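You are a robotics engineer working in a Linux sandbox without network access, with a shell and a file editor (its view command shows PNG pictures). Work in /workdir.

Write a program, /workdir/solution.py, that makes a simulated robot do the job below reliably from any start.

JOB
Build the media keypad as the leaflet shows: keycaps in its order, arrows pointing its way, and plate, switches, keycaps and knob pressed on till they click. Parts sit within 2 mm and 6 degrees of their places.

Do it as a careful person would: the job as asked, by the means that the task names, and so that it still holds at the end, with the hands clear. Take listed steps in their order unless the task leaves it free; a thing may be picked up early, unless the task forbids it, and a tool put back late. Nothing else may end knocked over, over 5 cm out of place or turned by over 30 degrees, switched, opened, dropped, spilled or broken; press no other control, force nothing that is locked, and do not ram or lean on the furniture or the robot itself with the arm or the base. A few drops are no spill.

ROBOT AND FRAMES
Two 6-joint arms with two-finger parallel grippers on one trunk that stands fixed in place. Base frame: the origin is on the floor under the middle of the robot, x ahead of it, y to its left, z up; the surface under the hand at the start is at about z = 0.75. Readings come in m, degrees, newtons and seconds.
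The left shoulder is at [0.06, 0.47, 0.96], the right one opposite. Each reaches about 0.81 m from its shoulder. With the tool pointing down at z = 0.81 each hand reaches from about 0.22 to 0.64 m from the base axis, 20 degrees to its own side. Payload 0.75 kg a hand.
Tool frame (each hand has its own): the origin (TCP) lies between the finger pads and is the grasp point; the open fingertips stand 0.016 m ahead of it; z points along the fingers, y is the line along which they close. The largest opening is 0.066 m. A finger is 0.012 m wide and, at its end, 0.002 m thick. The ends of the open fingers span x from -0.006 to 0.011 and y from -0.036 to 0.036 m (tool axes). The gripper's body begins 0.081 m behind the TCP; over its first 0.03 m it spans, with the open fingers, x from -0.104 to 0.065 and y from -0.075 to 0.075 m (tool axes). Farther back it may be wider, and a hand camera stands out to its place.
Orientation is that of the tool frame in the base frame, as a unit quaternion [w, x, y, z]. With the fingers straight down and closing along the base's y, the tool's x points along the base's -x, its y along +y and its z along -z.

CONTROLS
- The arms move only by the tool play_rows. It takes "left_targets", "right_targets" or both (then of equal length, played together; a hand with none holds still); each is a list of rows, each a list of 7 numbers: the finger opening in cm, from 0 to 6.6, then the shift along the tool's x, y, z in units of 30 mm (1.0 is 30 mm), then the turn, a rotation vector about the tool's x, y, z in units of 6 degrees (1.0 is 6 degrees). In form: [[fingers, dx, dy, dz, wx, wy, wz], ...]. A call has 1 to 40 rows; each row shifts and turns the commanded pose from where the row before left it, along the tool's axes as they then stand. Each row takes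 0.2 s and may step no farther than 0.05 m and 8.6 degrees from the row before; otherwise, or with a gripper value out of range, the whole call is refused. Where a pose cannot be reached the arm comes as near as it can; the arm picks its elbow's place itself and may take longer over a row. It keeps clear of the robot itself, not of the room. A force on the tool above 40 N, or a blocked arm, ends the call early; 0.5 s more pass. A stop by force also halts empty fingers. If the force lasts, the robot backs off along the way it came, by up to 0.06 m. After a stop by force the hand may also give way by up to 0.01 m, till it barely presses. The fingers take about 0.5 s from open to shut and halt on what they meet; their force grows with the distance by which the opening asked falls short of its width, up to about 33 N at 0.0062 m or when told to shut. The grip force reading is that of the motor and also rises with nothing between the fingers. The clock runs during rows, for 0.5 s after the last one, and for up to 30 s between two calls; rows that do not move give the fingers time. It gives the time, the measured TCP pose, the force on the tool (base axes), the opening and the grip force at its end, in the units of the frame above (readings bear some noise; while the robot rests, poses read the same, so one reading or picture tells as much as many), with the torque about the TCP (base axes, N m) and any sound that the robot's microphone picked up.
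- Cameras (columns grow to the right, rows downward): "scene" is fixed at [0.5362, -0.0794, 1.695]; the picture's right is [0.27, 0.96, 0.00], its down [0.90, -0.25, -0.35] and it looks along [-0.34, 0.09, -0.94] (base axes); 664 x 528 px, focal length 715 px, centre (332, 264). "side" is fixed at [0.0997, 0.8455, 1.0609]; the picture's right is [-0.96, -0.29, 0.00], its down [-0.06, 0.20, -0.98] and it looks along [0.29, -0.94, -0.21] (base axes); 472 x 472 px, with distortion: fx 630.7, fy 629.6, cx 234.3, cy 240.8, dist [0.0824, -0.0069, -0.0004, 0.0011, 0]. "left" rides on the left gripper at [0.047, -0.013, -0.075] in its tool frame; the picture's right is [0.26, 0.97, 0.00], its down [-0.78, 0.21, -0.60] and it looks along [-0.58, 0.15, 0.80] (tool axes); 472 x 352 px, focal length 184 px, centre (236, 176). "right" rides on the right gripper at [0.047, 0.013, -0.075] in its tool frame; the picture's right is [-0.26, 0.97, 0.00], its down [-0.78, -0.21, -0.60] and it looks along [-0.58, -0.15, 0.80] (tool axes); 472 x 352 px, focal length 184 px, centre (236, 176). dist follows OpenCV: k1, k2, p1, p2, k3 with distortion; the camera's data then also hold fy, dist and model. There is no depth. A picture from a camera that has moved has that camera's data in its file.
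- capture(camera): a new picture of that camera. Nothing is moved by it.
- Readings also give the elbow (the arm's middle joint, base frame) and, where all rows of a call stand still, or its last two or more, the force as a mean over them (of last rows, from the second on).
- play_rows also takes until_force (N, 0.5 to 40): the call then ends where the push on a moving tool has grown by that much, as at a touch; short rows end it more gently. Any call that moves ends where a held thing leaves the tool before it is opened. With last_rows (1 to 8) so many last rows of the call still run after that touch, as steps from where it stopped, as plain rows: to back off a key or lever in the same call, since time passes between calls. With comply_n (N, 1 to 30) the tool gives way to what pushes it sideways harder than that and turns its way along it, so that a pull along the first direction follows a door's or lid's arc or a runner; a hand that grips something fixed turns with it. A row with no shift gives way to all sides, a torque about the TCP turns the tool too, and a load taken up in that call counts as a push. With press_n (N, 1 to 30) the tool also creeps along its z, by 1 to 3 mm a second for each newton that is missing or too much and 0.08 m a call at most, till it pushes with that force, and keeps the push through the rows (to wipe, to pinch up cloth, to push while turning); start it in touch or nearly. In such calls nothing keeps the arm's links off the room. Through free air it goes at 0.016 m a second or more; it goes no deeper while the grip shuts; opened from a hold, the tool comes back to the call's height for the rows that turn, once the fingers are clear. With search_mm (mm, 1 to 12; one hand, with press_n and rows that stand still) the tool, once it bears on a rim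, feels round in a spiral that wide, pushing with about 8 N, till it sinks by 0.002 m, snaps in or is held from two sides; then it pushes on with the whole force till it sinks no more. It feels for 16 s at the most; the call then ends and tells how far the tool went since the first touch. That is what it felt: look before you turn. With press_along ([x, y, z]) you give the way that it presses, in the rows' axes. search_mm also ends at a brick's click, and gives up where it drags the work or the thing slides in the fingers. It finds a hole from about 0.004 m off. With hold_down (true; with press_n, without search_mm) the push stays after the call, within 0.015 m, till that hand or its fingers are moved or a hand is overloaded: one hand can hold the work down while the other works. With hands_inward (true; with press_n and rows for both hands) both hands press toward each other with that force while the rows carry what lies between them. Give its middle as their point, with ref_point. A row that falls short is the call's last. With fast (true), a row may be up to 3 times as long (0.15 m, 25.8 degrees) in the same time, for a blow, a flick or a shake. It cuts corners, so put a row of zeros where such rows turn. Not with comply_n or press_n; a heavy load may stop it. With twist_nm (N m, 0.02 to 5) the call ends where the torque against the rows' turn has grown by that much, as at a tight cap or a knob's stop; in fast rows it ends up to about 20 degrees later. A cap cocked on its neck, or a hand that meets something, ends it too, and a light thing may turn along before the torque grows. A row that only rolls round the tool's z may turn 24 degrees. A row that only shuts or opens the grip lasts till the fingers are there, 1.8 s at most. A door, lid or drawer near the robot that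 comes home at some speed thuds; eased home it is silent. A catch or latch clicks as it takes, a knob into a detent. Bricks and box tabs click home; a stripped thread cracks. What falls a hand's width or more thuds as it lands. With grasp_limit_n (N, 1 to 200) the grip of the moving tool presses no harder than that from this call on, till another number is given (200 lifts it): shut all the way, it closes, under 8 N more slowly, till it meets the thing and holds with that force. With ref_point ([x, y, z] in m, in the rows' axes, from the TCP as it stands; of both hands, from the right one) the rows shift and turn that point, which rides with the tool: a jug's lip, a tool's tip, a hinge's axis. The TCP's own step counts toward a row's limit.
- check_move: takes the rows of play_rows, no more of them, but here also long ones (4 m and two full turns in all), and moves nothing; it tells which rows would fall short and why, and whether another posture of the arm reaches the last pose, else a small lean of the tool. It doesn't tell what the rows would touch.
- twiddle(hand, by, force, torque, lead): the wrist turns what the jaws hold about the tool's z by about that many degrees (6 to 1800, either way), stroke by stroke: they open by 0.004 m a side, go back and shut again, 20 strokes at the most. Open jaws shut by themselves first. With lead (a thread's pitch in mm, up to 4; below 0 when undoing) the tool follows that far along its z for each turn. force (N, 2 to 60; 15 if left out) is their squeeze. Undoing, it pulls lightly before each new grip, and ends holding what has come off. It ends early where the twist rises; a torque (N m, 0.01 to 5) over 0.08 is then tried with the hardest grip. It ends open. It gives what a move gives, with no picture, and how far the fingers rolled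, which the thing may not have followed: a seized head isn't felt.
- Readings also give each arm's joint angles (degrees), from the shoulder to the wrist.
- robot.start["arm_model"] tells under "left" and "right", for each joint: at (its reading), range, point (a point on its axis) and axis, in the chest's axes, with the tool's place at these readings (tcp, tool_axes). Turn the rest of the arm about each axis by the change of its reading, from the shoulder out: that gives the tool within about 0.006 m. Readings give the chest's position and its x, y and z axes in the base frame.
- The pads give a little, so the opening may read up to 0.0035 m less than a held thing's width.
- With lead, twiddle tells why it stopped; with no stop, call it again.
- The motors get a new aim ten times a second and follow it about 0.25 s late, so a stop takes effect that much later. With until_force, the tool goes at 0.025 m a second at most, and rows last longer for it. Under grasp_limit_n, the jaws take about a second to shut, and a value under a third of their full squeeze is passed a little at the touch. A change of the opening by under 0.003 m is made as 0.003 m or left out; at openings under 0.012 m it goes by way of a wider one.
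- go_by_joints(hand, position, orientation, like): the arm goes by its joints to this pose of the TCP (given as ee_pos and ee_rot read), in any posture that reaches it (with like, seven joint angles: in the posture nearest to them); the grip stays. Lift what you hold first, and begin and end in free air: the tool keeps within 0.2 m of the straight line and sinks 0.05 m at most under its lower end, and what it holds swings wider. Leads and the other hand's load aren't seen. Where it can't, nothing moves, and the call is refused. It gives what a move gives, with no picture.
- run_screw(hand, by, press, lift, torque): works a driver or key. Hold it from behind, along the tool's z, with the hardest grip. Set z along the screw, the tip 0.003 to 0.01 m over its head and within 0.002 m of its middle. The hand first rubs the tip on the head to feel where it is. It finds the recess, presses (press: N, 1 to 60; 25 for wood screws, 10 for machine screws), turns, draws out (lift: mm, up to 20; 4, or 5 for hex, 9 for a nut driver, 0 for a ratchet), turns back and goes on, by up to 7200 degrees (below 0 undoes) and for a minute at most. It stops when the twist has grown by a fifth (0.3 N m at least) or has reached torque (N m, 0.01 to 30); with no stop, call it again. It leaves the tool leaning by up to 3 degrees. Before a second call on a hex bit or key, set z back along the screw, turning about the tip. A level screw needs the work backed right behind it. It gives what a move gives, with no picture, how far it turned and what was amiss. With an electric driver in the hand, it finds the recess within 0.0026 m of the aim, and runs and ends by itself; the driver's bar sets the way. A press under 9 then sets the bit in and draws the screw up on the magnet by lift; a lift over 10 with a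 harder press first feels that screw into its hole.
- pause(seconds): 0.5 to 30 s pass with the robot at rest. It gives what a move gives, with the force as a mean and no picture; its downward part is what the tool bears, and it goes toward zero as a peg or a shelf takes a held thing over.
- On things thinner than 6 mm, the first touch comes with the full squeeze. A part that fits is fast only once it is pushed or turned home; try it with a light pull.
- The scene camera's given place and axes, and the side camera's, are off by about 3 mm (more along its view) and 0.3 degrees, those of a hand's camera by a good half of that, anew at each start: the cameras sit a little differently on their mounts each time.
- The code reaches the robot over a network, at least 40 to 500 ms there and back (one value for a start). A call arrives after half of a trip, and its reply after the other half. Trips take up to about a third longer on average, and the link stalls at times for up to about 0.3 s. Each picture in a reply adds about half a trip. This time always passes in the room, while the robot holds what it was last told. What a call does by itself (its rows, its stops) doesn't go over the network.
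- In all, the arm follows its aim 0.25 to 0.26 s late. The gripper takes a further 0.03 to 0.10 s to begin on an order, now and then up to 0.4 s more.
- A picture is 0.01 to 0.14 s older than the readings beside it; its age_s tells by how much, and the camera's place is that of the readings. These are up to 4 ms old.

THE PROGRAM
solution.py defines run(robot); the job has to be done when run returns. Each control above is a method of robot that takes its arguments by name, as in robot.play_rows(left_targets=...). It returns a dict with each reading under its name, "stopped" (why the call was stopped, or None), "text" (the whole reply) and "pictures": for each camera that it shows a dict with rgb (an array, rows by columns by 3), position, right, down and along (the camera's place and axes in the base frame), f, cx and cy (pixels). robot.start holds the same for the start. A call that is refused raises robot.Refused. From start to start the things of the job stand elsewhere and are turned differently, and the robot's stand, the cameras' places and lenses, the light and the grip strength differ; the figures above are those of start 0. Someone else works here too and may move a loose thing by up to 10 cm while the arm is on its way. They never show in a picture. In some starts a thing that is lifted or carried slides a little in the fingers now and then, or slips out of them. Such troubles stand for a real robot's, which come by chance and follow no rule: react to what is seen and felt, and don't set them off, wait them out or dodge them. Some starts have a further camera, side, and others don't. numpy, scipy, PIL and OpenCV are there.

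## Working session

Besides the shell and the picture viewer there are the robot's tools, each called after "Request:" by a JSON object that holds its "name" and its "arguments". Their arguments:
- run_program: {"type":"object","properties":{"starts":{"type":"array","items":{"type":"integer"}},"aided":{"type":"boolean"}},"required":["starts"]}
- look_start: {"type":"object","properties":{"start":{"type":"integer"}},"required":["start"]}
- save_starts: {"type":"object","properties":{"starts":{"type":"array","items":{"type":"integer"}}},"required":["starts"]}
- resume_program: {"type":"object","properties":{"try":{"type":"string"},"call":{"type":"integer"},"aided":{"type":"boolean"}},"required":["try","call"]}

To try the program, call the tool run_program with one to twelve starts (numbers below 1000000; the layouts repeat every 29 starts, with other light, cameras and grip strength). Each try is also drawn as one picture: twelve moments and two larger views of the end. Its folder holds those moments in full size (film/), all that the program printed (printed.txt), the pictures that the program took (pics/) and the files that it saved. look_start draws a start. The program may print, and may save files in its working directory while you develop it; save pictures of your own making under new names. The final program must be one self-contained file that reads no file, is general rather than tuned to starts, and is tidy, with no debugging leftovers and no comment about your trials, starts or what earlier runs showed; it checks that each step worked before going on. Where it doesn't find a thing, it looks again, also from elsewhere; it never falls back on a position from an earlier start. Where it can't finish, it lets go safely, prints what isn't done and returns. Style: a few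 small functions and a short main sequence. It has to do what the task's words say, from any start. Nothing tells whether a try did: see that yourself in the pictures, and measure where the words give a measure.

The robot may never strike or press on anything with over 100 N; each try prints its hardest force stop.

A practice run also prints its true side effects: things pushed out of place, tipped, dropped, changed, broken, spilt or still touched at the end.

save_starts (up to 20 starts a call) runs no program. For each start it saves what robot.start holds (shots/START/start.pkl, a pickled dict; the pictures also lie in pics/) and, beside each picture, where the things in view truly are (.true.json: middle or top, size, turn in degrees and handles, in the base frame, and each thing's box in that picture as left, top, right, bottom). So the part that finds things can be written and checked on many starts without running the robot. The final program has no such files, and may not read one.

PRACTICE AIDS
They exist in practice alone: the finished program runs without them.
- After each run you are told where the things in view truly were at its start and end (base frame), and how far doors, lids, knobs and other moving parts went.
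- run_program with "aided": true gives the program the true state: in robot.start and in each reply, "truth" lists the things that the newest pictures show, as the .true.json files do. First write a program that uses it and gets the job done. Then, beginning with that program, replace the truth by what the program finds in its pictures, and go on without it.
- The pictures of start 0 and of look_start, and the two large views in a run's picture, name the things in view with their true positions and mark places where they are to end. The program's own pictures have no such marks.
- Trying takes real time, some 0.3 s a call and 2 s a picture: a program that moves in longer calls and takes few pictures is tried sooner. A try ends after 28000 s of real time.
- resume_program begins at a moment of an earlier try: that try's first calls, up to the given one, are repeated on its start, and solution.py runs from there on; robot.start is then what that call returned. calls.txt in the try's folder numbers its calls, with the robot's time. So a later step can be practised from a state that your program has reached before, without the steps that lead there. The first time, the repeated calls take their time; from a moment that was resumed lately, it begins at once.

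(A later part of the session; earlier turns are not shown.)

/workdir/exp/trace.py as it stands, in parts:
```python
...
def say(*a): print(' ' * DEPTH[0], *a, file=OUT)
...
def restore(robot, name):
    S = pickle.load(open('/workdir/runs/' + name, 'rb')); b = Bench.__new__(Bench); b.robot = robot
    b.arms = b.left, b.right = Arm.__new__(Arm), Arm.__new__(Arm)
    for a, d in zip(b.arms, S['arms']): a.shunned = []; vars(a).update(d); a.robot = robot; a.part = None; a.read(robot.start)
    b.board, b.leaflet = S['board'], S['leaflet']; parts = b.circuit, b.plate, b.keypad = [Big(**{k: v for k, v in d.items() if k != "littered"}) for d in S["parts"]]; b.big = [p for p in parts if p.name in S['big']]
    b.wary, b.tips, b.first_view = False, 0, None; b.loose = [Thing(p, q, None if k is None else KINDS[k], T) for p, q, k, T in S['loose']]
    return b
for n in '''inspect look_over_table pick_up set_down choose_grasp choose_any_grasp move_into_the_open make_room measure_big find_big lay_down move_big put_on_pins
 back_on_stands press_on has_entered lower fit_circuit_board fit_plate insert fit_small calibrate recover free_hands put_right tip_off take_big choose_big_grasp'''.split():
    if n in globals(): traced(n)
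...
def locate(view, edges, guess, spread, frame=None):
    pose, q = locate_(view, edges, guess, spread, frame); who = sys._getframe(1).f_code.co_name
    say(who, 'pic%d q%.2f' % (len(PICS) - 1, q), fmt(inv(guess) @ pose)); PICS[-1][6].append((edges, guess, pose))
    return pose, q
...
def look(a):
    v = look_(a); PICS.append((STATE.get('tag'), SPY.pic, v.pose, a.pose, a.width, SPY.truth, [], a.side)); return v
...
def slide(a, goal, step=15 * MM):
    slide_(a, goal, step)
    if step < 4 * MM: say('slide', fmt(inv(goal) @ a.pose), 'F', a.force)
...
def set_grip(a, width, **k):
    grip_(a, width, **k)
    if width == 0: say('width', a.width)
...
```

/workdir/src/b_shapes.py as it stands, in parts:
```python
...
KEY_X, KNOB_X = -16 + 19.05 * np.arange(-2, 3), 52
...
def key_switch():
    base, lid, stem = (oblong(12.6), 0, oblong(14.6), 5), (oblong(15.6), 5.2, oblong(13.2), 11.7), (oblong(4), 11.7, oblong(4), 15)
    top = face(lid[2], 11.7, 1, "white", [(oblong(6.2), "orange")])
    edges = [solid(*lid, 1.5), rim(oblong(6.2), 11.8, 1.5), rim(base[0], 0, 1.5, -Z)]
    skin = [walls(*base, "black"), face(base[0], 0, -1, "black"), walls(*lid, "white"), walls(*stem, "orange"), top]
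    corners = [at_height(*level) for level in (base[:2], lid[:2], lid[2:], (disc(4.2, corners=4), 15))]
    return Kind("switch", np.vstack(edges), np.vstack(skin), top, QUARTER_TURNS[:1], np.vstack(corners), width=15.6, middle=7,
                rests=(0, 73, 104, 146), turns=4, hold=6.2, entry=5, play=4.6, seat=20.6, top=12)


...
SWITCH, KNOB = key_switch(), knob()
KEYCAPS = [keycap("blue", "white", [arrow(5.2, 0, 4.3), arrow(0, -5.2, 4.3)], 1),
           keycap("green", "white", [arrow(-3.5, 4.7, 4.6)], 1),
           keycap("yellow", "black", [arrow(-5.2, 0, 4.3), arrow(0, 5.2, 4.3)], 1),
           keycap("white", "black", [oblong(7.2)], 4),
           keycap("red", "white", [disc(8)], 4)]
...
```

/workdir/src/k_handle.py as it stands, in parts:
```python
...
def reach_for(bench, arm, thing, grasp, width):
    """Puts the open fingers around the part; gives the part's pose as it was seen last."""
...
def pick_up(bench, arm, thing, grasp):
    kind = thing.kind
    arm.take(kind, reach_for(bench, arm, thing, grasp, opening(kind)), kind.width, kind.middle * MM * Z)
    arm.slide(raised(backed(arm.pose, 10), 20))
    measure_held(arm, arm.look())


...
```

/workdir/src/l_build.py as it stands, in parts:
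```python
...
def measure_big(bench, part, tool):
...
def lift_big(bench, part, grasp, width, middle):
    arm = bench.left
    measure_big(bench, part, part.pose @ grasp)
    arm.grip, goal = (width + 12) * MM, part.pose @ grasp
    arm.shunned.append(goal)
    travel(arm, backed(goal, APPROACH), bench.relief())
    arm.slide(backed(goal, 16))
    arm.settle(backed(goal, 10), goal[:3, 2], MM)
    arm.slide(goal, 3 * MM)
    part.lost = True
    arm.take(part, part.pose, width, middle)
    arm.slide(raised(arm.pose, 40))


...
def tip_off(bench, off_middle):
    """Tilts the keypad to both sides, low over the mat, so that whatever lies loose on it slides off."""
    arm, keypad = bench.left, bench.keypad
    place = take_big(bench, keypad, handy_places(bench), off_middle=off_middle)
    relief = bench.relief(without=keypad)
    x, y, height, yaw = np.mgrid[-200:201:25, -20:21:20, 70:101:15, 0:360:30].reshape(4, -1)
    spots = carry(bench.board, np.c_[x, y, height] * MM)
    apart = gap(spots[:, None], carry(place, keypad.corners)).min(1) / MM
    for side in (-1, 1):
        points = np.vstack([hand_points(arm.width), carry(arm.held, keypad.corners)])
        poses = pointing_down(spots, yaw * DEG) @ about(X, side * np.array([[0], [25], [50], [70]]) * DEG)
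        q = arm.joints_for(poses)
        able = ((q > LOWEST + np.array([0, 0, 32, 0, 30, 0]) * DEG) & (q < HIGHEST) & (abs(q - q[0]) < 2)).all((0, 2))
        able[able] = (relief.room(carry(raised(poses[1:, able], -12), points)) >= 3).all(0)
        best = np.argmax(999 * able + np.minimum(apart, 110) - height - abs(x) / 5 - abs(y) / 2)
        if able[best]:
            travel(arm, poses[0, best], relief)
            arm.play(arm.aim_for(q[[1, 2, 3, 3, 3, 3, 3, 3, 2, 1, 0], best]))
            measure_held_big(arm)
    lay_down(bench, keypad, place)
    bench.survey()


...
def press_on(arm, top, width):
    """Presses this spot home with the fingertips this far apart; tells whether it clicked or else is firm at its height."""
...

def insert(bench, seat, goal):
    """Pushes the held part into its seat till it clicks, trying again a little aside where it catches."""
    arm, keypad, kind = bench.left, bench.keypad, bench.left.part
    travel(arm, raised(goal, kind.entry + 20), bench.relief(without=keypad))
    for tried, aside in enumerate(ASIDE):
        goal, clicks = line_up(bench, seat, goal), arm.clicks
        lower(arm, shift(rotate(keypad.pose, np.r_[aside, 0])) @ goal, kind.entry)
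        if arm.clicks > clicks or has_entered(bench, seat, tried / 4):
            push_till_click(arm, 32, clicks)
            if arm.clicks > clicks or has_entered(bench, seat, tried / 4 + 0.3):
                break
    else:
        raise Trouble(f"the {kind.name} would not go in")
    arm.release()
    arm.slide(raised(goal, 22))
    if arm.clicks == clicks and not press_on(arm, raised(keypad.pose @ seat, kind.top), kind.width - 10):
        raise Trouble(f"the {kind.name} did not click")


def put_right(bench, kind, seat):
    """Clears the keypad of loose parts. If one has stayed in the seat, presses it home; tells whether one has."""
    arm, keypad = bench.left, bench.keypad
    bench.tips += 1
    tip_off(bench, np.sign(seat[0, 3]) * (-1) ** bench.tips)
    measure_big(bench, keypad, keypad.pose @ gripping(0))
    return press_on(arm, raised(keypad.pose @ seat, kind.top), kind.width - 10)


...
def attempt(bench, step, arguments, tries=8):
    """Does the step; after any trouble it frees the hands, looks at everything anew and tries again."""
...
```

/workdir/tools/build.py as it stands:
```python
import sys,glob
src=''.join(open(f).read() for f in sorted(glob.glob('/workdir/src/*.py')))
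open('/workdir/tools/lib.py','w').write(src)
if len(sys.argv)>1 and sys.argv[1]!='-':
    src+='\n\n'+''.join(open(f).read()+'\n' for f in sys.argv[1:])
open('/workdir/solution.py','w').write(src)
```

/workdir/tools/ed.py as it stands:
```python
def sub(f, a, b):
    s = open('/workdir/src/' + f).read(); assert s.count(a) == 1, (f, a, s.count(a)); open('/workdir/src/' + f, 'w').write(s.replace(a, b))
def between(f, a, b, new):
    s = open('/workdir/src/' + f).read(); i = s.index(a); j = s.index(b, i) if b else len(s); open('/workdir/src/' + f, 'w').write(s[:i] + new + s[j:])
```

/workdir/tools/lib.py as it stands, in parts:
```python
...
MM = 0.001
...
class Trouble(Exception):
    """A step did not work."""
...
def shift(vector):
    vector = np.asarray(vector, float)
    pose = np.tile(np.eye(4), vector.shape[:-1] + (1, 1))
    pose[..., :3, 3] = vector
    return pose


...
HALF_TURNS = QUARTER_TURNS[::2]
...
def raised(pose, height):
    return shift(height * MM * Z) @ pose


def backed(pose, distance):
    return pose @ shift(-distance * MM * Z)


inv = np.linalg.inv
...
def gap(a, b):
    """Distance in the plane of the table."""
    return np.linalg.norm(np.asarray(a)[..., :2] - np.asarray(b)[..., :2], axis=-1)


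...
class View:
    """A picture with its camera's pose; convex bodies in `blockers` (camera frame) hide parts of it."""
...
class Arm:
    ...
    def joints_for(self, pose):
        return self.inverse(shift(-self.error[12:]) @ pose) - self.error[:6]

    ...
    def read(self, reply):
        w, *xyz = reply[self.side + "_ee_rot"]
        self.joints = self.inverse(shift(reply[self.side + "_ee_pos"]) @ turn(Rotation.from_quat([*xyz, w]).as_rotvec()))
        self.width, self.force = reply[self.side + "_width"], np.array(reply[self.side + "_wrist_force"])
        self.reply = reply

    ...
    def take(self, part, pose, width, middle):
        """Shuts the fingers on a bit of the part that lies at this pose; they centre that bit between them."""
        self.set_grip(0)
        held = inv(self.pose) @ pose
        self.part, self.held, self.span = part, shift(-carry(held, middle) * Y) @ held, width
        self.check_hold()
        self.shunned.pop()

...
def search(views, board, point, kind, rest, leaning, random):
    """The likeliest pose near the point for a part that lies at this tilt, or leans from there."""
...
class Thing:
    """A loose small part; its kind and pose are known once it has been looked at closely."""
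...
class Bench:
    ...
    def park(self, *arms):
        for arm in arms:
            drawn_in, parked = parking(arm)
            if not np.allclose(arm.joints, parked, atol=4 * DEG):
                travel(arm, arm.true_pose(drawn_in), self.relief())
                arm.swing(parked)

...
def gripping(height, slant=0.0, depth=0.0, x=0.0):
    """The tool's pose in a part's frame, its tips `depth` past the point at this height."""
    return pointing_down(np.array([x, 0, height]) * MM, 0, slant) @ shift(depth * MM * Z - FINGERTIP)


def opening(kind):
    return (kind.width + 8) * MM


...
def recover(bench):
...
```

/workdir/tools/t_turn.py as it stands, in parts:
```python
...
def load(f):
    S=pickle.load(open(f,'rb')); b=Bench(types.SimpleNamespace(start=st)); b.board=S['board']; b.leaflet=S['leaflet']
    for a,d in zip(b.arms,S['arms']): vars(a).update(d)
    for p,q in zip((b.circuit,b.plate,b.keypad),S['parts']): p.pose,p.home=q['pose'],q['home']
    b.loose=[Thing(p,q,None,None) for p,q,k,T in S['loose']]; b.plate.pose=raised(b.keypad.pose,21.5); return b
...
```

View /workdir/tmp/a.png

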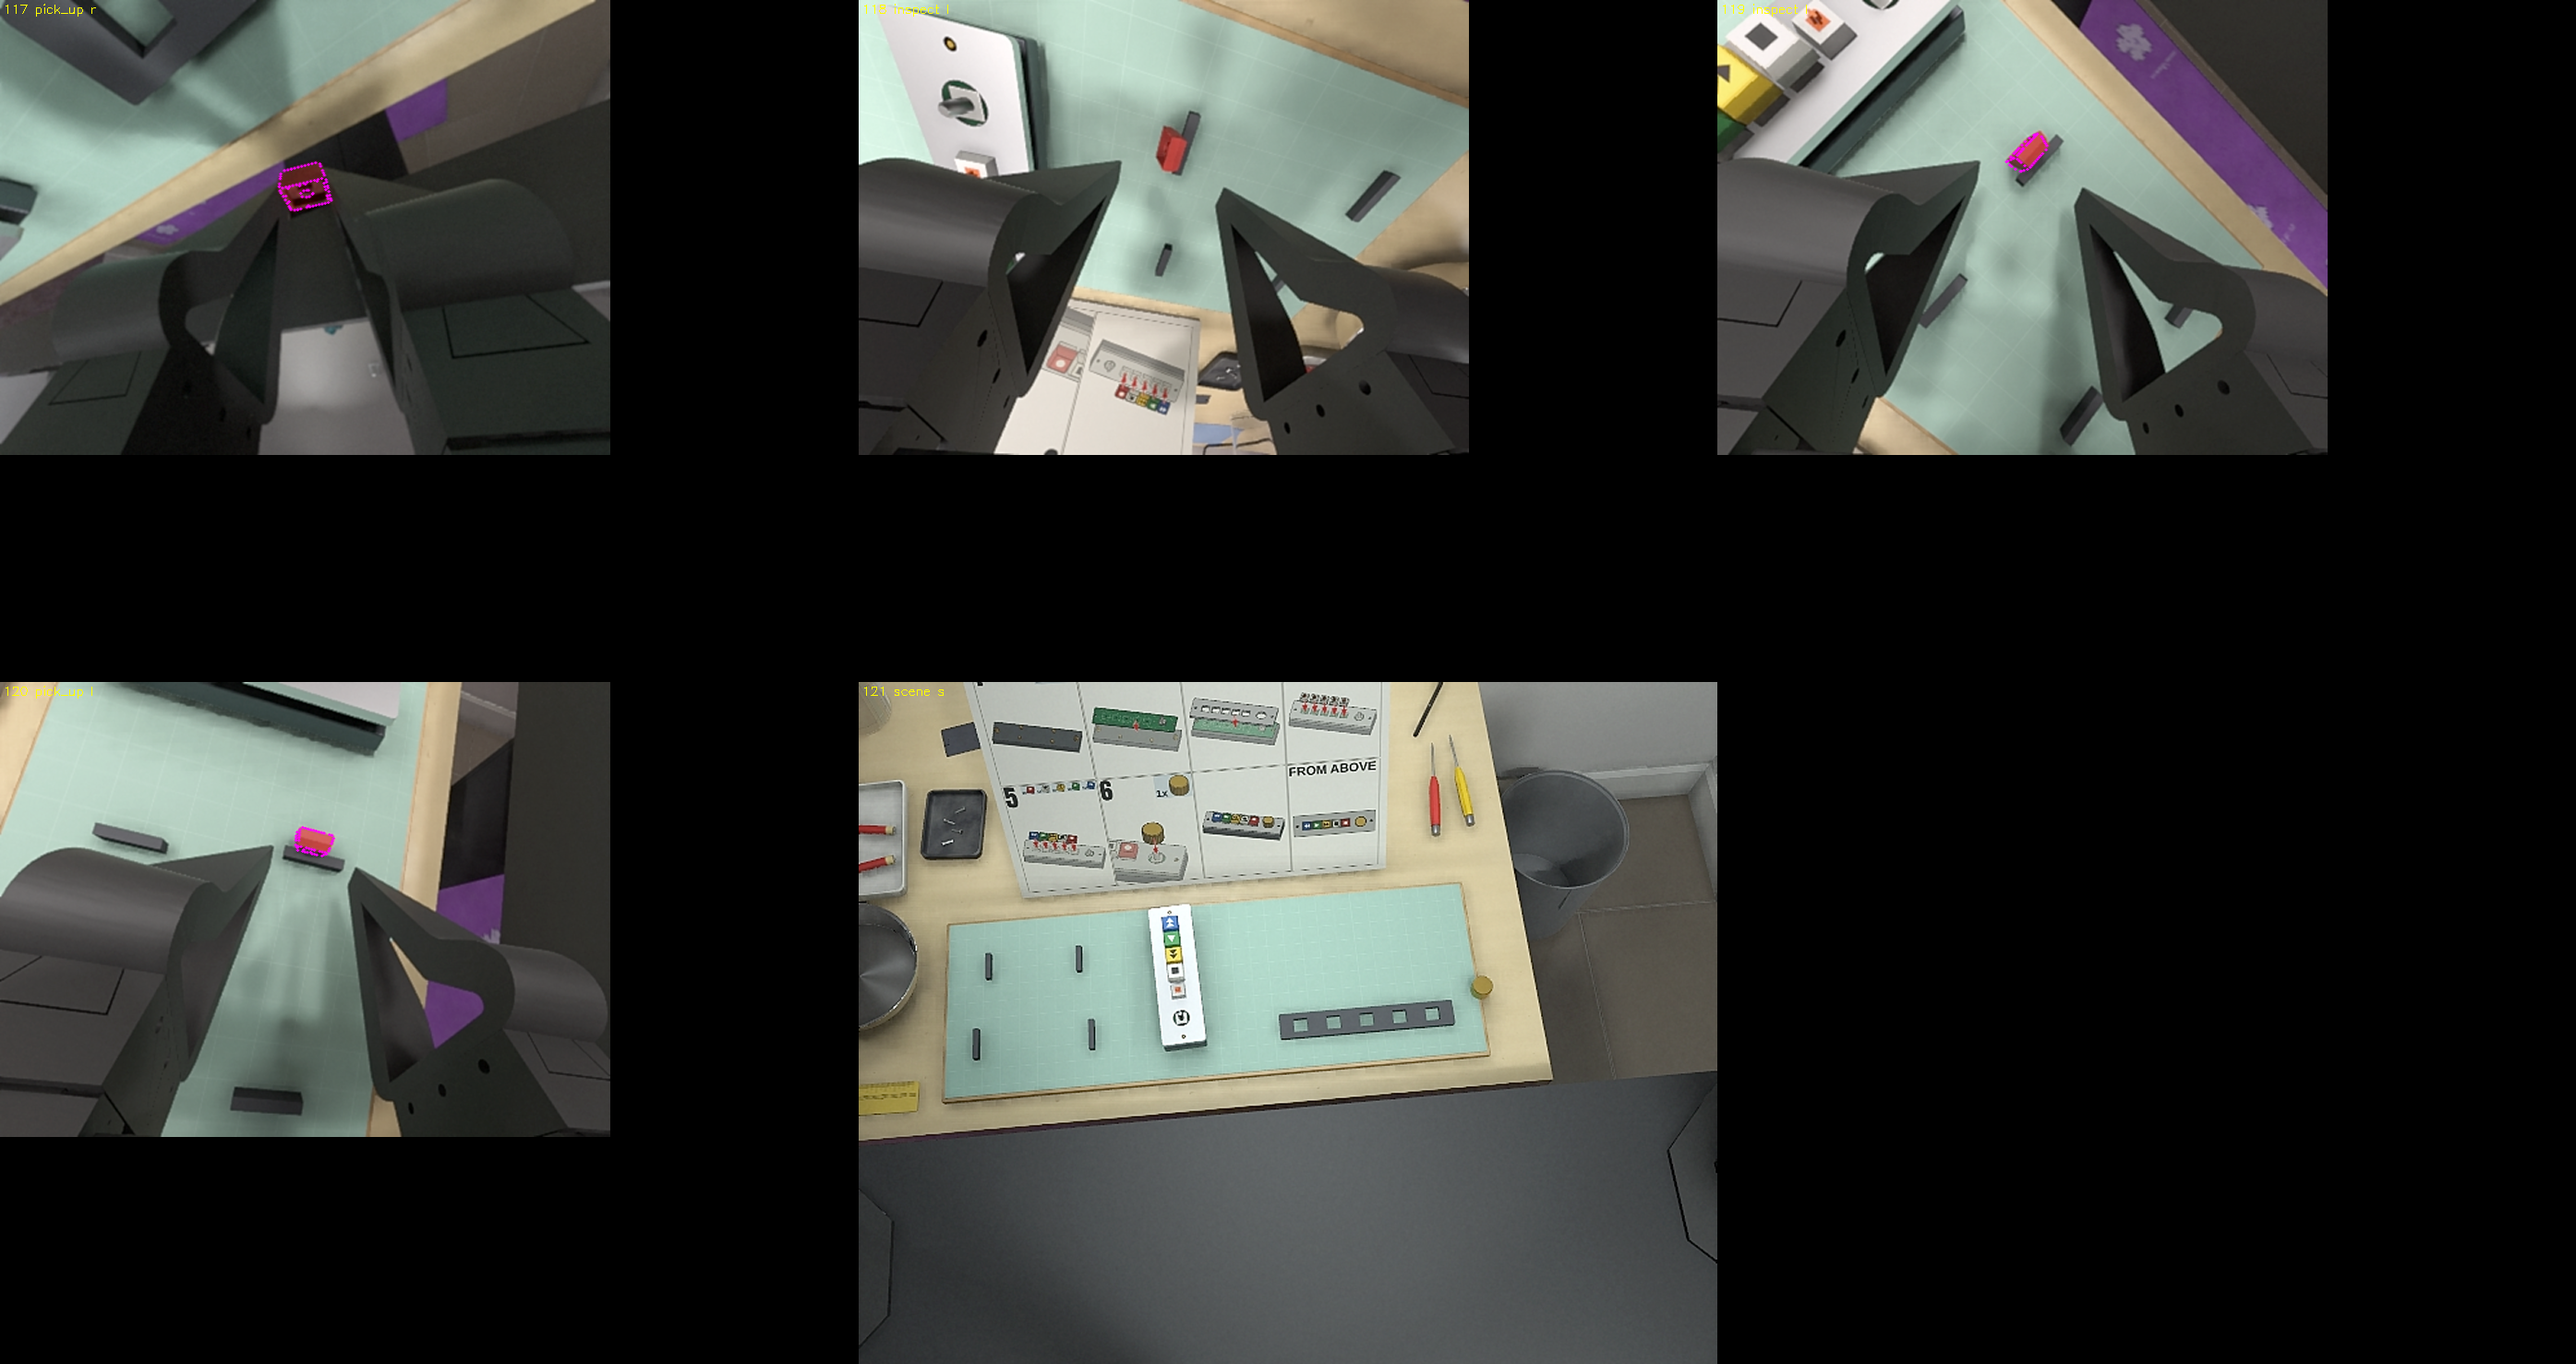

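```bash
cd /workdir/tools; cat > t_short.py <<'EOF'
import glob,re,sys,numpy as np
N=0;NP=0
for d in sorted(sum([glob.glob('/workdir/runs/'+a+'*') for a in sys.argv[1:]],[])):
    try: L=open(d+'/out.txt').read().split('\n')
    except: continue
    for i,l in enumerate(L):
        if '> pick_up' in l:
            dep=len(l)-len(l.lstrip()); j=i+1
            while j<len(L) and len(L[j])-len(L[j].lstrip())>dep: j+=1
            blk=L[i:j]; sl=[x for x in blk if x.strip().startswith('slide')]
            if not sl: continue
            m=[float(v) for v in sl[0].split('[')[1].split(']')[0].split()]; F=[float(v) for v in sl[0].split('[')[2].split(']')[0].split()]
            N+=1; tr=[x.strip()[8:70] for x in blk if 'TROUBLE' in x]; T=re.search(r'T(\d+)\)',l); T=int(T[1]) if T else -1
            prop='keycap' in l and 80<T<125; NP+=prop
            g=[x for x in L[:i] if '< choose_grasp' in x][-1].split(']')[-1]
            if m[2]<-2 or tr or F[2]>8.5: print(d[14:17],d[-3:],l.split('#')[1].split()[0],l.split('Thing(')[1][:6],'T%d'%T,'eff',g,m[:3],F,[x.split()[1] for x in blk if x.strip().startswith('width')],tr[:1])
print(N,NP)
EOF
python3 t_short.py 073 081 082 085 | cut -c1-190
```

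```text
073 358 603 white  T123 eff  0.676 [-0.1, -1.0, -2.2] [-5.5, 16.1, 7.3] ['0.0173'] []
073 382 1181 knob [ T1 eff  5.207 [0.3, -0.4, -2.3] [-3.3, 2.8, 2.7] ['0.0207'] []
073 t39 291 switch T0 eff  4.792 [0.1, -1.6, -4.7] [-7.3, 10.1, 1.8] ['0.0129'] []
073 398 894 red ke T0 eff  0.091 [-0.2, -1.7, -2.2] [-3.0, 4.9, 3.3] ['0.0169'] []
073 398 960 knob [ T1 eff  0.087 [0.7, -0.6, -2.4] [1.5, -1.4, 3.5] ['0.0209'] []
073 t97 358 switch T146 eff  12.565 [-1.0, -0.3, -1.0] [4.5, 3.0, 8.8] ['0.0143'] []
081 430 319 switch T0 eff  2.728 [-0.9, -1.4, -2.4] [1.7, -2.7, 3.6] ['0.0144'] []
081 431 402 switch T0 eff  0.282 [1.0, 1.3, -2.4] [-3.3, 7.8, 3.0] ['0.0145'] []
081 434 479 green  T104 eff  2.407 [-0.6, 2.4, -7.2] [-2.4, -2.2, 16.2] ['0.0'] ['the green keycap is not in the left hand as it should be']
081 435 601 yellow T0 eff  1.635 [2.4, 1.5, -3.7] [-5.3, 10.5, 3.4] ['0.017'] []
081 437 813 white  T0 eff  0.443 [0.1, 0.8, -2.7] [0.1, -1.2, 2.8] ['0.0171'] []
081 438 191 switch T0 eff  0.190 [-0.7, -0.3, -0.3] [1.9, -0.2, 3.7] ['0.0136'] ['the left arm was stopped: stopped in row 2 (left hand): the he']
081 439 261 switch T0 eff  4.001 [2.4, -1.6, -2.1] [-2.3, 5.2, 2.7] ['0.0138'] []
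081 440 587 switch T0 eff  4.173 [0.2, 1.8, -2.9] [-1.5, 0.5, 4.2] ['0.0144'] []
081 440 674 blue k T0 eff  4.977 [1.7, -0.0, -4.2] [-1.0, 1.5, 3.3] ['0.017'] []
081 441 201 switch T0 eff  0.080 [0.8, 0.2, -0.8] [1.3, -0.7, 4.3] ['0.0'] ['the switch is not in the left hand as it should be']
082 442 402 switch T0 eff  2.433 [1.7, 0.5, -2.5] [2.9, -2.7, 3.3] ['0.0129'] []
082 446 393 switch T0 eff  4.711 [0.6, 0.8, -3.0] [-2.0, 5.5, 3.1] ['0.0145'] []
082 449 670 knob [ T1 eff  1.936 [2.1, -0.8, -2.5] [0.3, -1.8, 2.7] ['0.0208'] []
082 450 194 switch T102 eff  7.295 [-2.9, -0.4, -3.1] [-8.4, 7.2, 7.1] ['0.0144'] []
082 452 618 yellow T0 eff  0.260 [-0.0, -1.3, -0.1] [-2.4, 3.3, 2.8] ['0.0'] ['the yellow keycap is not in the left hand as it should be']
082 453 530 green  T0 eff  0.232 [0.2, 0.5, -2.8] [2.1, -0.7, 3.5] ['0.017'] []
085 456 952 red ke T0 eff  0.737 [-2.5, -1.4, -3.1] [-2.8, -1.5, 3.8] ['0.017'] []
085 457 793 blue k T0 eff  0.376 [0.2, -0.7, -1.8] [1.3, -3.3, 8.8] ['0.017'] []
085 461 536 green  T0 eff  0.733 [-1.1, 1.8, -2.4] [1.9, -2.9, 3.2] ['0.0172'] []
085 462 264 switch T0 eff  9.981 [2.4, 1.3, -4.2] [-1.4, 4.5, 3.0] ['0.0145'] []
085 464 668 yellow T0 eff  1.742 [3.2, 2.2, -4.5] [-2.5, 3.6, 3.1] ['0.0171'] []
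085 464 780 red ke T103 eff  3.612 [-0.1, -1.6, -3.4] [-6.1, 10.1, 13.3] [] ['the left arm was stopped: stopped in row 1 (left hand): the fo']
948 38
```

```bash
cd /workdir/tools; cat > t_w3.py <<'EOF'
import glob,re,sys,numpy as np,collections
H=collections.defaultdict(list)
for d in sorted(sum([glob.glob('/workdir/runs/'+a+'*') for a in sys.argv[1:]],[])):
    try: L=open(d+'/out.txt').read().split('\n')
    except: continue
    for i,l in enumerate(L):
        if '> pick_up' in l and 'switch' in l:
            T=int(re.search(r'T(\d+)\)',l)[1]); w=[x for x in L[i:i+7] if x.strip().startswith('width')]
            g=[x for x in L[:i] if '< choose_grasp' in x][-1].split('[')[1].split(']')[0].split()
            R=np.array([float(v) for v in g[3:]]); direct=abs(R[2])<1 and abs(np.linalg.norm(R)-180)<1
            if w: H[(min((0,73,104,146),key=lambda r:abs(r-T)),direct)].append(round(float(w[0].split()[1])*1000,1))
for k,v in sorted(H.items()): print(k,len(v),sorted(collections.Counter(v).items()))
EOF
python3 t_w3.py 073 081 082 085
```

```text
(0, np.False_) 111 [(14.1, 1), (14.3, 27), (14.4, 53), (14.5, 27), (14.6, 3)]
(0, np.True_) 249 [(0.0, 1), (12.7, 1), (12.8, 1), (12.9, 3), (13.0, 3), (13.1, 1), (13.2, 1), (13.3, 10), (13.4, 8), (13.5, 4), (13.6, 11), (13.7, 8), (13.8, 9), (13.9, 16), (14.0, 13), (14.1, 6), (14.2, 1), (14.3, 31), (14.4, 84), (14.5, 34), (14.6, 3)]
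(73, np.False_) 34 [(14.3, 6), (14.4, 19), (14.5, 6), (14.6, 3)]
(104, np.False_) 32 [(14.3, 10), (14.4, 15), (14.5, 6), (14.6, 1)]
(146, np.False_) 17 [(14.3, 5), (14.4, 7), (14.5, 3), (14.6, 1), (14.8, 1)]
```

```bash
cd /workdir/tools; cat > /tmp/e2.py <<'EOF'
import sys; sys.path.insert(0,'/workdir/tools')
from ed import *
sub('b_shapes.py','hold=6.2','hold=7')
sub('k_handle.py','''    arm.slide(goal, 3 * MM)
    if np.linalg.norm((goal - arm.pose)[:3, 3]) > 1.2 * MM:
''','''    unloaded = arm.force[2]
    arm.slide(goal, 3 * MM)
    miss = (inv(arm.pose) @ goal)[:3, 3] / MM
    if miss[2] > 2.5 and arm.force[2] > unloaded + 6:
        raise Trouble(f"the fingers met something on their way to the {thing.kind.name}")
    if np.linalg.norm(miss) > 1.2:
''')
sub('k_handle.py','''    kind = thing.kind
    arm.take(kind, reach_for(bench, arm, thing, grasp, opening(kind)), kind.width, kind.middle * MM * Z)
''','''    kind, pose = thing.kind, reach_for(bench, arm, thing, grasp, opening(thing.kind))
    if kind is SWITCH:
        arm.set_grip(0)
        if arm.width < 14.15 * MM:          # the fingers are on its sloping lid, from where it can shoot out
            arm.set_grip(opening(kind))
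            arm.slide(backed(arm.pose, -1.8), MM)
    arm.take(kind, pose, kind.width, kind.middle * MM * Z)
''')
sub('l_build.py','''def insert(bench, seat, goal):''','''def sits_true(bench, kind, seat):
    """Whether a picture shows a part of this kind squarely in the seat."""
    view, keypad = bench.left.look(), bench.keypad
    place = locate(view, keypad.edges, keypad.pose, (2, 2, 2, 0.4, 0.4, 1), keypad.pose @ seat)[0] @ seat
    pose, quality = locate(view, kind.edges, place, (2, 2, 0.3, 1, 1, 2))
    return quality > 0.3 and gap(pose[:3, 3], place[:3, 3]) < 1.5 * MM


def press_home(bench, kind, seat):
    """Presses on the part in the seat; tells whether it clicked, or else both feels and looks right."""
    arm, clicks = bench.left, bench.left.clicks
    firm = press_on(arm, raised(bench.keypad.pose @ seat, kind.top), kind.width - 10)
    return arm.clicks > clicks or firm and sits_true(bench, kind, seat)


def insert(bench, seat, goal):''')
sub('l_build.py','not press_on(arm, raised(keypad.pose @ seat, kind.top), kind.width - 10):','not press_home(bench, kind, seat):')
sub('l_build.py','''    arm, keypad = bench.left, bench.keypad
    bench.tips += 1
    tip_off(bench, np.sign(seat[0, 3]) * (-1) ** bench.tips)
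    measure_big(bench, keypad, keypad.pose @ gripping(0))
    return press_on(arm, raised(keypad.pose @ seat, kind.top), kind.width - 10)
''','''    bench.tips += 1
    tip_off(bench, np.sign(seat[0, 3]) * (-1) ** bench.tips)
    measure_big(bench, bench.keypad, bench.keypad.pose @ gripping(0))
    return press_home(bench, kind, seat)
''')
EOF
python3 /tmp/e2.py; cd ..; sed -i 's/back_on_stands press_on has_entered/back_on_stands press_on sits_true has_entered/' exp/trace.py; cat exp/e29.py; cat > exp/e33.py <<'EOF'
insert_ = insert
def insert(bench, seat, goal):
    kind = bench.left.part; insert_(bench, seat, goal); arm = bench.left
    poses = raised(bench.keypad.pose @ seat, kind.top) @ HALF_TURNS @ gripping(0)
    arm.grip = (kind.width - 10) * MM
    arm.slide(raised(poses[np.argmin(abs(arm.joints_for(poses) - arm.joints).max(1))], 20))
    say('CHECK', kind.name, sits_true(bench, kind, seat))
EOF
cat > exp/e34.py <<'EOF'
def main(robot):
    bench = restore(robot, '085_start461/ck704.pkl')
    for kind, x in ((KEYCAPS[4], KEY_X[4]), (KNOB, KNOB_X)): attempt(bench, fit_small, [kind, x])
    bench.park(*bench.arms)
EOF
python3 tools/build.py exp/trace.py exp/e34.py
```

```text
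def main(robot):
    b = Bench(robot)
    for step in (Bench.get_ready, fit_circuit_board, fit_plate): attempt(b, step, [])
    print('PLATE OK', b.left.clicks); b.park(*b.arms)
```

Request:
{"name": "resume_program", "arguments": {"try": "085_start461", "call": 704, "aided": true}}

```text
start 461: the program ran to its end; ended at 1329 s after 0 calls; force stops 0; side effects: none; picture: runs/086_start461/film.png
truly, at the start (base frame, m): keypad case middle [0.477, 0.254, 0.774], turned 175.0 degrees; keypad circuit board middle [0.535, 0.405, 0.779], turned -90.0 degrees; switch plate middle [0.445, 0.405, 0.771], turned -90.0 degrees; key switch middle [0.531, -0.047, 0.768], turned 80.0 degrees; key switch middle [0.542, 0.084, 0.768], turned 123.0 degrees; key switch middle [0.523, -0.114, 0.757], turned 145.0 degrees; key switch middle [0.503, 0.114, 0.768], turned -52.0 degrees; key switch middle [0.483, 0.154, 0.768], turned -178.0 degrees; keycap middle [0.399, 0.004, 0.765], turned -127.0 degrees; keycap middle [0.521, 0.041, 0.765], turned 29.0 degrees; keycap middle [0.422, 0.167, 0.765], turned 74.0 degrees; keycap middle [0.623, -0.032, 0.754], turned 96.0 degrees; keycap middle [0.59, 0.092, 0.765], turned 25.0 degrees; knurled knob middle [0.465, -0.044, 0.769], turned 178.0 degrees; project board middle [0.49, 0.21, 0.759], turned -90.0 degrees; leaflet middle [0.718, 0.21, 0.883], turned -90.0 degrees
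truly, at the end (base frame, m): keypad case middle [0.474, 0.255, 0.774], turned 175.0 degrees; keypad circuit board middle [0.474, 0.255, 0.79], turned 176.0 degrees; switch plate middle [0.474, 0.255, 0.784], turned 175.0 degrees; key switch middle [0.452, 0.257, 0.789], turned -95.0 degrees; key switch middle [0.471, 0.255, 0.789], turned 85.0 degrees; key switch middle [0.528, 0.251, 0.789], turned -5.0 degrees; key switch middle [0.49, 0.254, 0.789], turned 85.0 degrees; key switch middle [0.509, 0.252, 0.789], turned 85.0 degrees; keycap middle [0.528, 0.251, 0.797], turned 176.0 degrees; keycap middle [0.509, 0.252, 0.797], turned 175.0 degrees; keycap middle [0.49, 0.254, 0.797], turned 175.0 degrees; keycap middle [0.471, 0.255, 0.797], turned 85.0 degrees; keycap middle [0.59, 0.092, 0.765], turned 25.0 degrees; knurled knob middle [0.465, -0.044, 0.769], turned 178.0 degrees; project board middle [0.49, 0.21, 0.759], turned -90.0 degrees; leaflet middle [0.718, 0.21, 0.883], turned -90.0 degrees
KeyError: 'scene'
end #0
```

```bash
cd /workdir; tail -20 runs/086_start461/out.txt; grep -n "first_view" exp/*.py | head
```

```text
  File "solution.py", line 1355, in find
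    inspect(bench, max(unknown, key=lambda thing: resemblance(kind, thing.paints)))
    ~~~~~~~^^^^^^^^^^^^^^^^^^^^^^^^^^^^^^^^^^^^^^^^^^^^^^^^^^^^^^^^^^^^^^^^^^^^^^^^
  File "solution.py", line 1911, in g
    try: r = f(*a, **k)
             ~^^^^^^^^^
  File "solution.py", line 1318, in inspect
    arm = bench.use(bench.left if left < max(0.58, right) else bench.right)
  File "solution.py", line 1136, in use
    self.park(self.left if arm is self.right else self.right)
    ~~~~~~~~~^^^^^^^^^^^^^^^^^^^^^^^^^^^^^^^^^^^^^^^^^^^^^^^^
  File "solution.py", line 1129, in park
    drawn_in, parked = parking(arm)
                       ~~~~~~~^^^^^
  File "solution.py", line 793, in parking
    eye, swings = np.array(arm.robot.start["pictures"]["scene"]["position"]), np.sign(arm.shoulder[1]) * np.arange(0, 121, 15) * DEG
                           ~~~~~~~~~~~~~~~~~~~~~~~~~~~^^^^^^^^^
KeyError: 'scene'

 end #0 t0 cpu 1 pics 0
exp/trace.py:56:    b.wary, b.tips, b.first_view = False, 0, None; b.loose = [Thing(p, q, None if k is None else KINDS[k], T) for p, q, k, T in S['loose']]
```

```bash
cd /workdir; python3 - <<'EOF'
s=open('exp/trace.py').read()
s=s.replace("    b.wary, b.tips, b.first_view = False, 0, None;","    first = pickle.load(open('/workdir/runs/' + name.split('/')[0] + '/pics.pkl', 'rb'))[0][1]; robot.start.setdefault('pictures', {})['scene'] = first\n    b.wary, b.tips, b.first_view = False, 0, View(first);")
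open('exp/trace.py','w').write(s)
EOF
python3 tools/build.py exp/trace.py exp/e34.py
```

```text
(no output)
```

Request:
{"name": "resume_program", "arguments": {"try": "085_start461", "call": 704, "aided": true}}

```text
start 461: the program ran to its end; ended at 1608 s after 151 calls; force stops 0; side effects: none; picture: runs/087_start461/film.png
truly, at the start (base frame, m): keypad case middle [0.477, 0.254, 0.774], turned 175.0 degrees; keypad circuit board middle [0.535, 0.405, 0.779], turned -90.0 degrees; switch plate middle [0.445, 0.405, 0.771], turned -90.0 degrees; key switch middle [0.531, -0.047, 0.768], turned 80.0 degrees; key switch middle [0.542, 0.084, 0.768], turned 123.0 degrees; key switch middle [0.523, -0.114, 0.757], turned 145.0 degrees; key switch middle [0.503, 0.114, 0.768], turned -52.0 degrees; key switch middle [0.483, 0.154, 0.768], turned -178.0 degrees; keycap middle [0.399, 0.004, 0.765], turned -127.0 degrees; keycap middle [0.521, 0.041, 0.765], turned 29.0 degrees; keycap middle [0.422, 0.167, 0.765], turned 74.0 degrees; keycap middle [0.623, -0.032, 0.754], turned 96.0 degrees; keycap middle [0.59, 0.092, 0.765], turned 25.0 degrees; knurled knob middle [0.465, -0.044, 0.769], turned 178.0 degrees; project board middle [0.49, 0.21, 0.759], turned -90.0 degrees; leaflet middle [0.718, 0.21, 0.883], turned -90.0 degrees
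truly, at the end (base frame, m): keypad case middle [0.474, 0.255, 0.774], turned 175.0 degrees; switch plate middle [0.474, 0.255, 0.784], turned 175.0 degrees; key switch middle [0.451, 0.257, 0.789], turned -95.0 degrees; key switch middle [0.489, 0.254, 0.789], turned 85.0 degrees; key switch middle [0.508, 0.252, 0.789], turned 85.0 degrees; keycap middle [0.527, 0.251, 0.797], turned 176.0 degrees; keycap middle [0.508, 0.252, 0.797], turned 175.0 degrees; keycap middle [0.489, 0.254, 0.797], turned 175.0 degrees; keycap middle [0.47, 0.256, 0.797], turned 85.0 degrees; keycap middle [0.451, 0.257, 0.797], turned -94.0 degrees; knurled knob middle [0.421, 0.26, 0.796], turned 16.0 degrees; ruler middle [0.393, 0.695, 0.751], turned -91.0 degrees; steel parts dish middle [0.529, 0.604, 0.771], turned 7.0 degrees; project board middle [0.49, 0.21, 0.759], turned -90.0 degrees
end #151
```

```bash
cd /workdir; cat > exp/e34.py <<'EOF'
def main(robot):
    old = restore(robot, '085_start461/ck704.pkl'); bench = restore(robot, '085_start461/ck780.pkl')
    bench.keypad.edges, bench.keypad.blocks = old.keypad.edges, old.keypad.blocks
    kind = KEYCAPS[4]; print('sits true', sits_true(bench, kind, shift(np.array([KEY_X[4], 0, kind.seat]) * MM)))
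    recover(bench)
    for kind, x in ((KEYCAPS[4], KEY_X[4]), (KNOB, KNOB_X)): attempt(bench, fit_small, [kind, x])
    bench.park(*bench.arms)
EOF
python3 tools/build.py exp/trace.py exp/e34.py
```

```text
(no output)
```

Request:
{"name": "resume_program", "arguments": {"try": "085_start461", "call": 780, "aided": true}}

```text
start 461: the program ran to its end; ended at 2240 s after 407 calls; force stops 1, the hardest at 42 N; side effects: none; picture: runs/088_start461/film.png
truly, at the start (base frame, m): keypad case middle [0.477, 0.254, 0.774], turned 175.0 degrees; keypad circuit board middle [0.535, 0.405, 0.779], turned -90.0 degrees; switch plate middle [0.445, 0.405, 0.771], turned -90.0 degrees; key switch middle [0.531, -0.047, 0.768], turned 80.0 degrees; key switch middle [0.542, 0.084, 0.768], turned 123.0 degrees; key switch middle [0.523, -0.114, 0.757], turned 145.0 degrees; key switch middle [0.503, 0.114, 0.768], turned -52.0 degrees; key switch middle [0.483, 0.154, 0.768], turned -178.0 degrees; keycap middle [0.399, 0.004, 0.765], turned -127.0 degrees; keycap middle [0.521, 0.041, 0.765], turned 29.0 degrees; keycap middle [0.422, 0.167, 0.765], turned 74.0 degrees; keycap middle [0.623, -0.032, 0.754], turned 96.0 degrees; keycap middle [0.59, 0.092, 0.765], turned 25.0 degrees; knurled knob middle [0.465, -0.044, 0.769], turned 178.0 degrees; project board middle [0.49, 0.21, 0.759], turned -90.0 degrees; leaflet middle [0.718, 0.21, 0.883], turned -90.0 degrees
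truly, at the end (base frame, m): keypad case middle [0.477, 0.254, 0.774], turned 176.0 degrees; switch plate middle [0.477, 0.254, 0.784], turned 175.0 degrees; key switch middle [0.455, 0.255, 0.789], turned -95.0 degrees; key switch middle [0.493, 0.252, 0.789], turned 85.0 degrees; key switch middle [0.512, 0.251, 0.789], turned 86.0 degrees; keycap middle [0.531, 0.249, 0.797], turned 176.0 degrees; keycap middle [0.512, 0.251, 0.797], turned 175.0 degrees; keycap middle [0.493, 0.252, 0.797], turned 175.0 degrees; keycap middle [0.474, 0.254, 0.797], turned 85.0 degrees; keycap middle [0.455, 0.255, 0.797], turned -94.0 degrees; knurled knob middle [0.425, 0.258, 0.796], turned 21.0 degrees; ruler middle [0.393, 0.695, 0.751], turned -91.0 degrees; steel parts dish middle [0.529, 0.604, 0.771], turned 7.0 degrees; project board middle [0.49, 0.21, 0.759], turned -90.0 degrees
sits true False
#228 a red keycap is missing
end #407
```

```bash
cd /workdir; grep -E "sits_true|> |TROUBLE|heard|< press" runs/088_start461/out.txt | cut -c1-140 | head -70
```

```text
 > sits_true #0 t0  red keycap
  sits_true pic0 q0.50 [-0.1 -0.3 -2.7 0.1 0.1 -0.1]
  sits_true pic0 q0.41 [2.5 1.7 0.1 0.6 -0.2 0.4]
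 < sits_true False
 > recover #1 t0 
  > free_hands #1 t0 
  > survey #3 t1472 
 > fit_small #10 t1481  red keycap 22.100
  > inspect #10 t1481  Thing(None [467. -39. 767.])
  > survey #17 t1496 
  > inspect #21 t1506  Thing(None [467. -39. 767.])
  > inspect #60 t1575  Thing(None [444.  -9. 767.])
  > inspect #78 t1612  Thing(None [443. 108. 767.])
  > inspect #94 t1650  Thing(None [439.  72. 767.])
  > inspect #106 t1674  Thing(None [438.  29. 767.])
  > put_right #118 t1701  red keycap
   > tip_off #118 t1701  -1.000
    > take_big #118 t1701  keypad
     > choose_big_grasp #118 t1701  keypad False -1.000
     > measure_big #118 t1701  keypad
    > lay_down #136 t1744  keypad
     > lower #140 t1749 left 6
     > lower #153 t1772 left 6
     > lower #162 t1789 left 6
     > lower #169 t1801 left 6
     > lower #175 t1811 left 6
     > lower #184 t1827 left 6
     > lower #191 t1840 left 6
    > survey #200 t1858 
   > measure_big #204 t1864  keypad
   > press_on #208 t1873 left 8
   < press_on False
  TROUBLE a red keycap is missing
 > recover #228 t1911 
  > free_hands #228 t1911 
  > survey #230 t1914 
 > fit_small #237 t1926  red keycap 22.100
  > inspect #237 t1926  Thing(None [365. 185. 756.])
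  > choose_grasp #244 t1938  Thing(red keycap [362. 185. 755.] T179) 0
  > pick_up #244 t1938  left Thing(red keycap [362. 185. 755.] T179)
  > set_down #255 t1959  left
  > inspect #263 t1977  Thing(red keycap [450. 342. 770.])
  > choose_grasp #269 t1985  Thing(red keycap [450. 342. 770.] T106) 3
  > pick_up #269 t1985  left Thing(red keycap [450. 342. 770.] T106)
  > set_down #279 t2004  left
  > inspect #286 t2022  Thing(red keycap [446. 174. 768.])
  > choose_grasp #292 t2031  Thing(red keycap [447. 177. 766.] T0) 6
  > pick_up #292 t2031  left Thing(red keycap [447. 177. 766.] T0)
  > insert #304 t2050 
   > lower #308 t2057 left 4.500
   > has_entered #311 t2063  0.000
   !! 315 ['heard: snap'] None [-1.9, 1.3, 16.2]
 > fit_small #318 t2074  knob 52
  > inspect #318 t2074  Thing(None [467. -39. 767.])
  > choose_grasp #328 t2093  Thing(knob [468. -38. 769.] T1) 0
  > pick_up #328 t2093  left Thing(knob [468. -38. 769.] T1)
  > set_down #343 t2124  left
  > inspect #353 t2150  Thing(knob [416. 175. 771.])
  > choose_grasp #359 t2158  Thing(knob [417. 178. 769.] T0) 3
  > pick_up #359 t2158  left Thing(knob [417. 178. 769.] T0)
  > insert #371 t2179 
   > lower #375 t2186 left 12
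   > has_entered #383 t2201  0.000
   > has_entered #389 t2210  0.300
   > press_on #392 t2214 left 12
    !! 402 ['heard: snap'] None [3.3, -1.3, 29.6]
   < press_on True
```

```bash
cd /workdir; awk '/> tip_off/{f=1} /> survey #200/{f=0} f' runs/088_start461/out.txt | grep -vE "settle" | cut -c1-130 | head -60
```

```text
   > tip_off #118 t1701  -1.000
    > take_big #118 t1701  keypad
     > choose_big_grasp #118 t1701  keypad False -1.000
     < choose_big_grasp 0.309 0 [-18.5 0.0 20.0 -180.0 0.0 0.0] 46 [0. 0. 0.]
     > measure_big #118 t1701  keypad
      measure_big pic33 q0.65 [-0.2 -0.4 -1.7 0.2 0.1 -0.1]
      measure_big pic33 q0.38 [0.1 0.4 -1.4 -0.2 0.1 -0.1]
     slide [1.7 0.3 1.6 -0.1 0.6 -0.1] F [-10.5   4.    3. ]
     width 0.0456
    < take_big [478.9 261.3 761.0 0.0 0.0 175.0]
    measure_held_big pic34 q0.55 [0.8 0.2 -0.6 -0.1 0.1 0.1]
    measure_held_big pic35 q0.56 [0.1 0.1 -0.1 0.0 0.2 -0.1]
    > lay_down #136 t1744  keypad
     measure_held_big pic36 q0.52 [0.0 -0.0 0.0 -0.1 0.0 0.0]
     > lower #140 t1749 left 6
      slide [-0.2 -0.9 -1.8 0.3 -0.2 0.0] F [-4.2  1.  -5.9]
      slide [-2.1 -1.3 -6.8 0.4 -0.8 -0.1] F [-3.9  1.8 -2.9]
     < lower 5.750
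     measure_held_big pic37 q0.53 [0.0 -0.1 -0.0 -0.2 0.1 0.0]
     > lower #153 t1772 left 6
      slide [-2.5 -0.1 -4.2 0.1 -0.7 -0.3] F [ 3.6 -0.8 -5.6]
      slide [-3.8 -3.2 -9.0 0.9 -1.1 -0.4] F [ 1.4 -0.8 -2.4]
     < lower 7.918
     measure_held_big pic38 q0.53 [-0.0 0.0 -0.0 -0.0 0.1 0.0]
     > lower #162 t1789 left 6
      slide [0.3 -1.3 -5.0 0.4 -0.2 -0.4] F [-8.1  3.9 -3.7]
      slide [-0.8 -0.1 -6.6 -0.0 -0.4 0.1] F [-8.   4.5 -2.5]
     < lower 5.551
     measure_held_big pic39 q0.53 [0.1 0.0 0.0 -0.0 -0.1 -0.0]
     > lower #169 t1801 left 6
      slide [-0.7 -0.6 -3.6 0.2 -0.1 -0.3] F [-0.5  0.  -7.6]
      slide [-4.1 -1.5 -8.4 0.4 -1.1 -0.0] F [ 1.6  0.  -3.7]
     < lower 7.373
     measure_held_big pic40 q0.52 [-0.0 0.0 -0.0 0.0 0.1 -0.0]
     > lower #175 t1811 left 6
      slide [-2.4 -0.9 -6.2 0.3 -0.6 0.1] F [-1.3 -0.2 -2.2]
     < lower 10.159
     measure_held_big pic41 q0.53 [0.0 0.0 -0.0 -0.0 0.0 0.1]
     > lower #184 t1827 left 6
      slide [-1.2 -1.7 -4.1 0.4 -0.4 -0.4] F [ 1.3 -0.2 -2.7]
      slide [-1.5 -0.5 -4.8 0.3 -0.8 0.3] F [ 0.4 -1.8 -2.7]
     < lower 3.768
     measure_held_big pic42 q0.53 [0.0 -0.1 -0.0 -0.1 -0.0 0.0]
     > lower #191 t1840 left 6
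      slide [-1.0 -0.2 -2.9 0.2 -0.2 -0.2] F [-4.   2.2 -2.7]
      slide [-2.4 -1.0 -3.6 0.3 -0.7 0.1] F [-4.4  1.9 -2.2]
     < lower 2.573
```

```bash
cd /workdir; python3 tools/build.py exp/trace.py exp/e33.py
```

```text
(no output)
```

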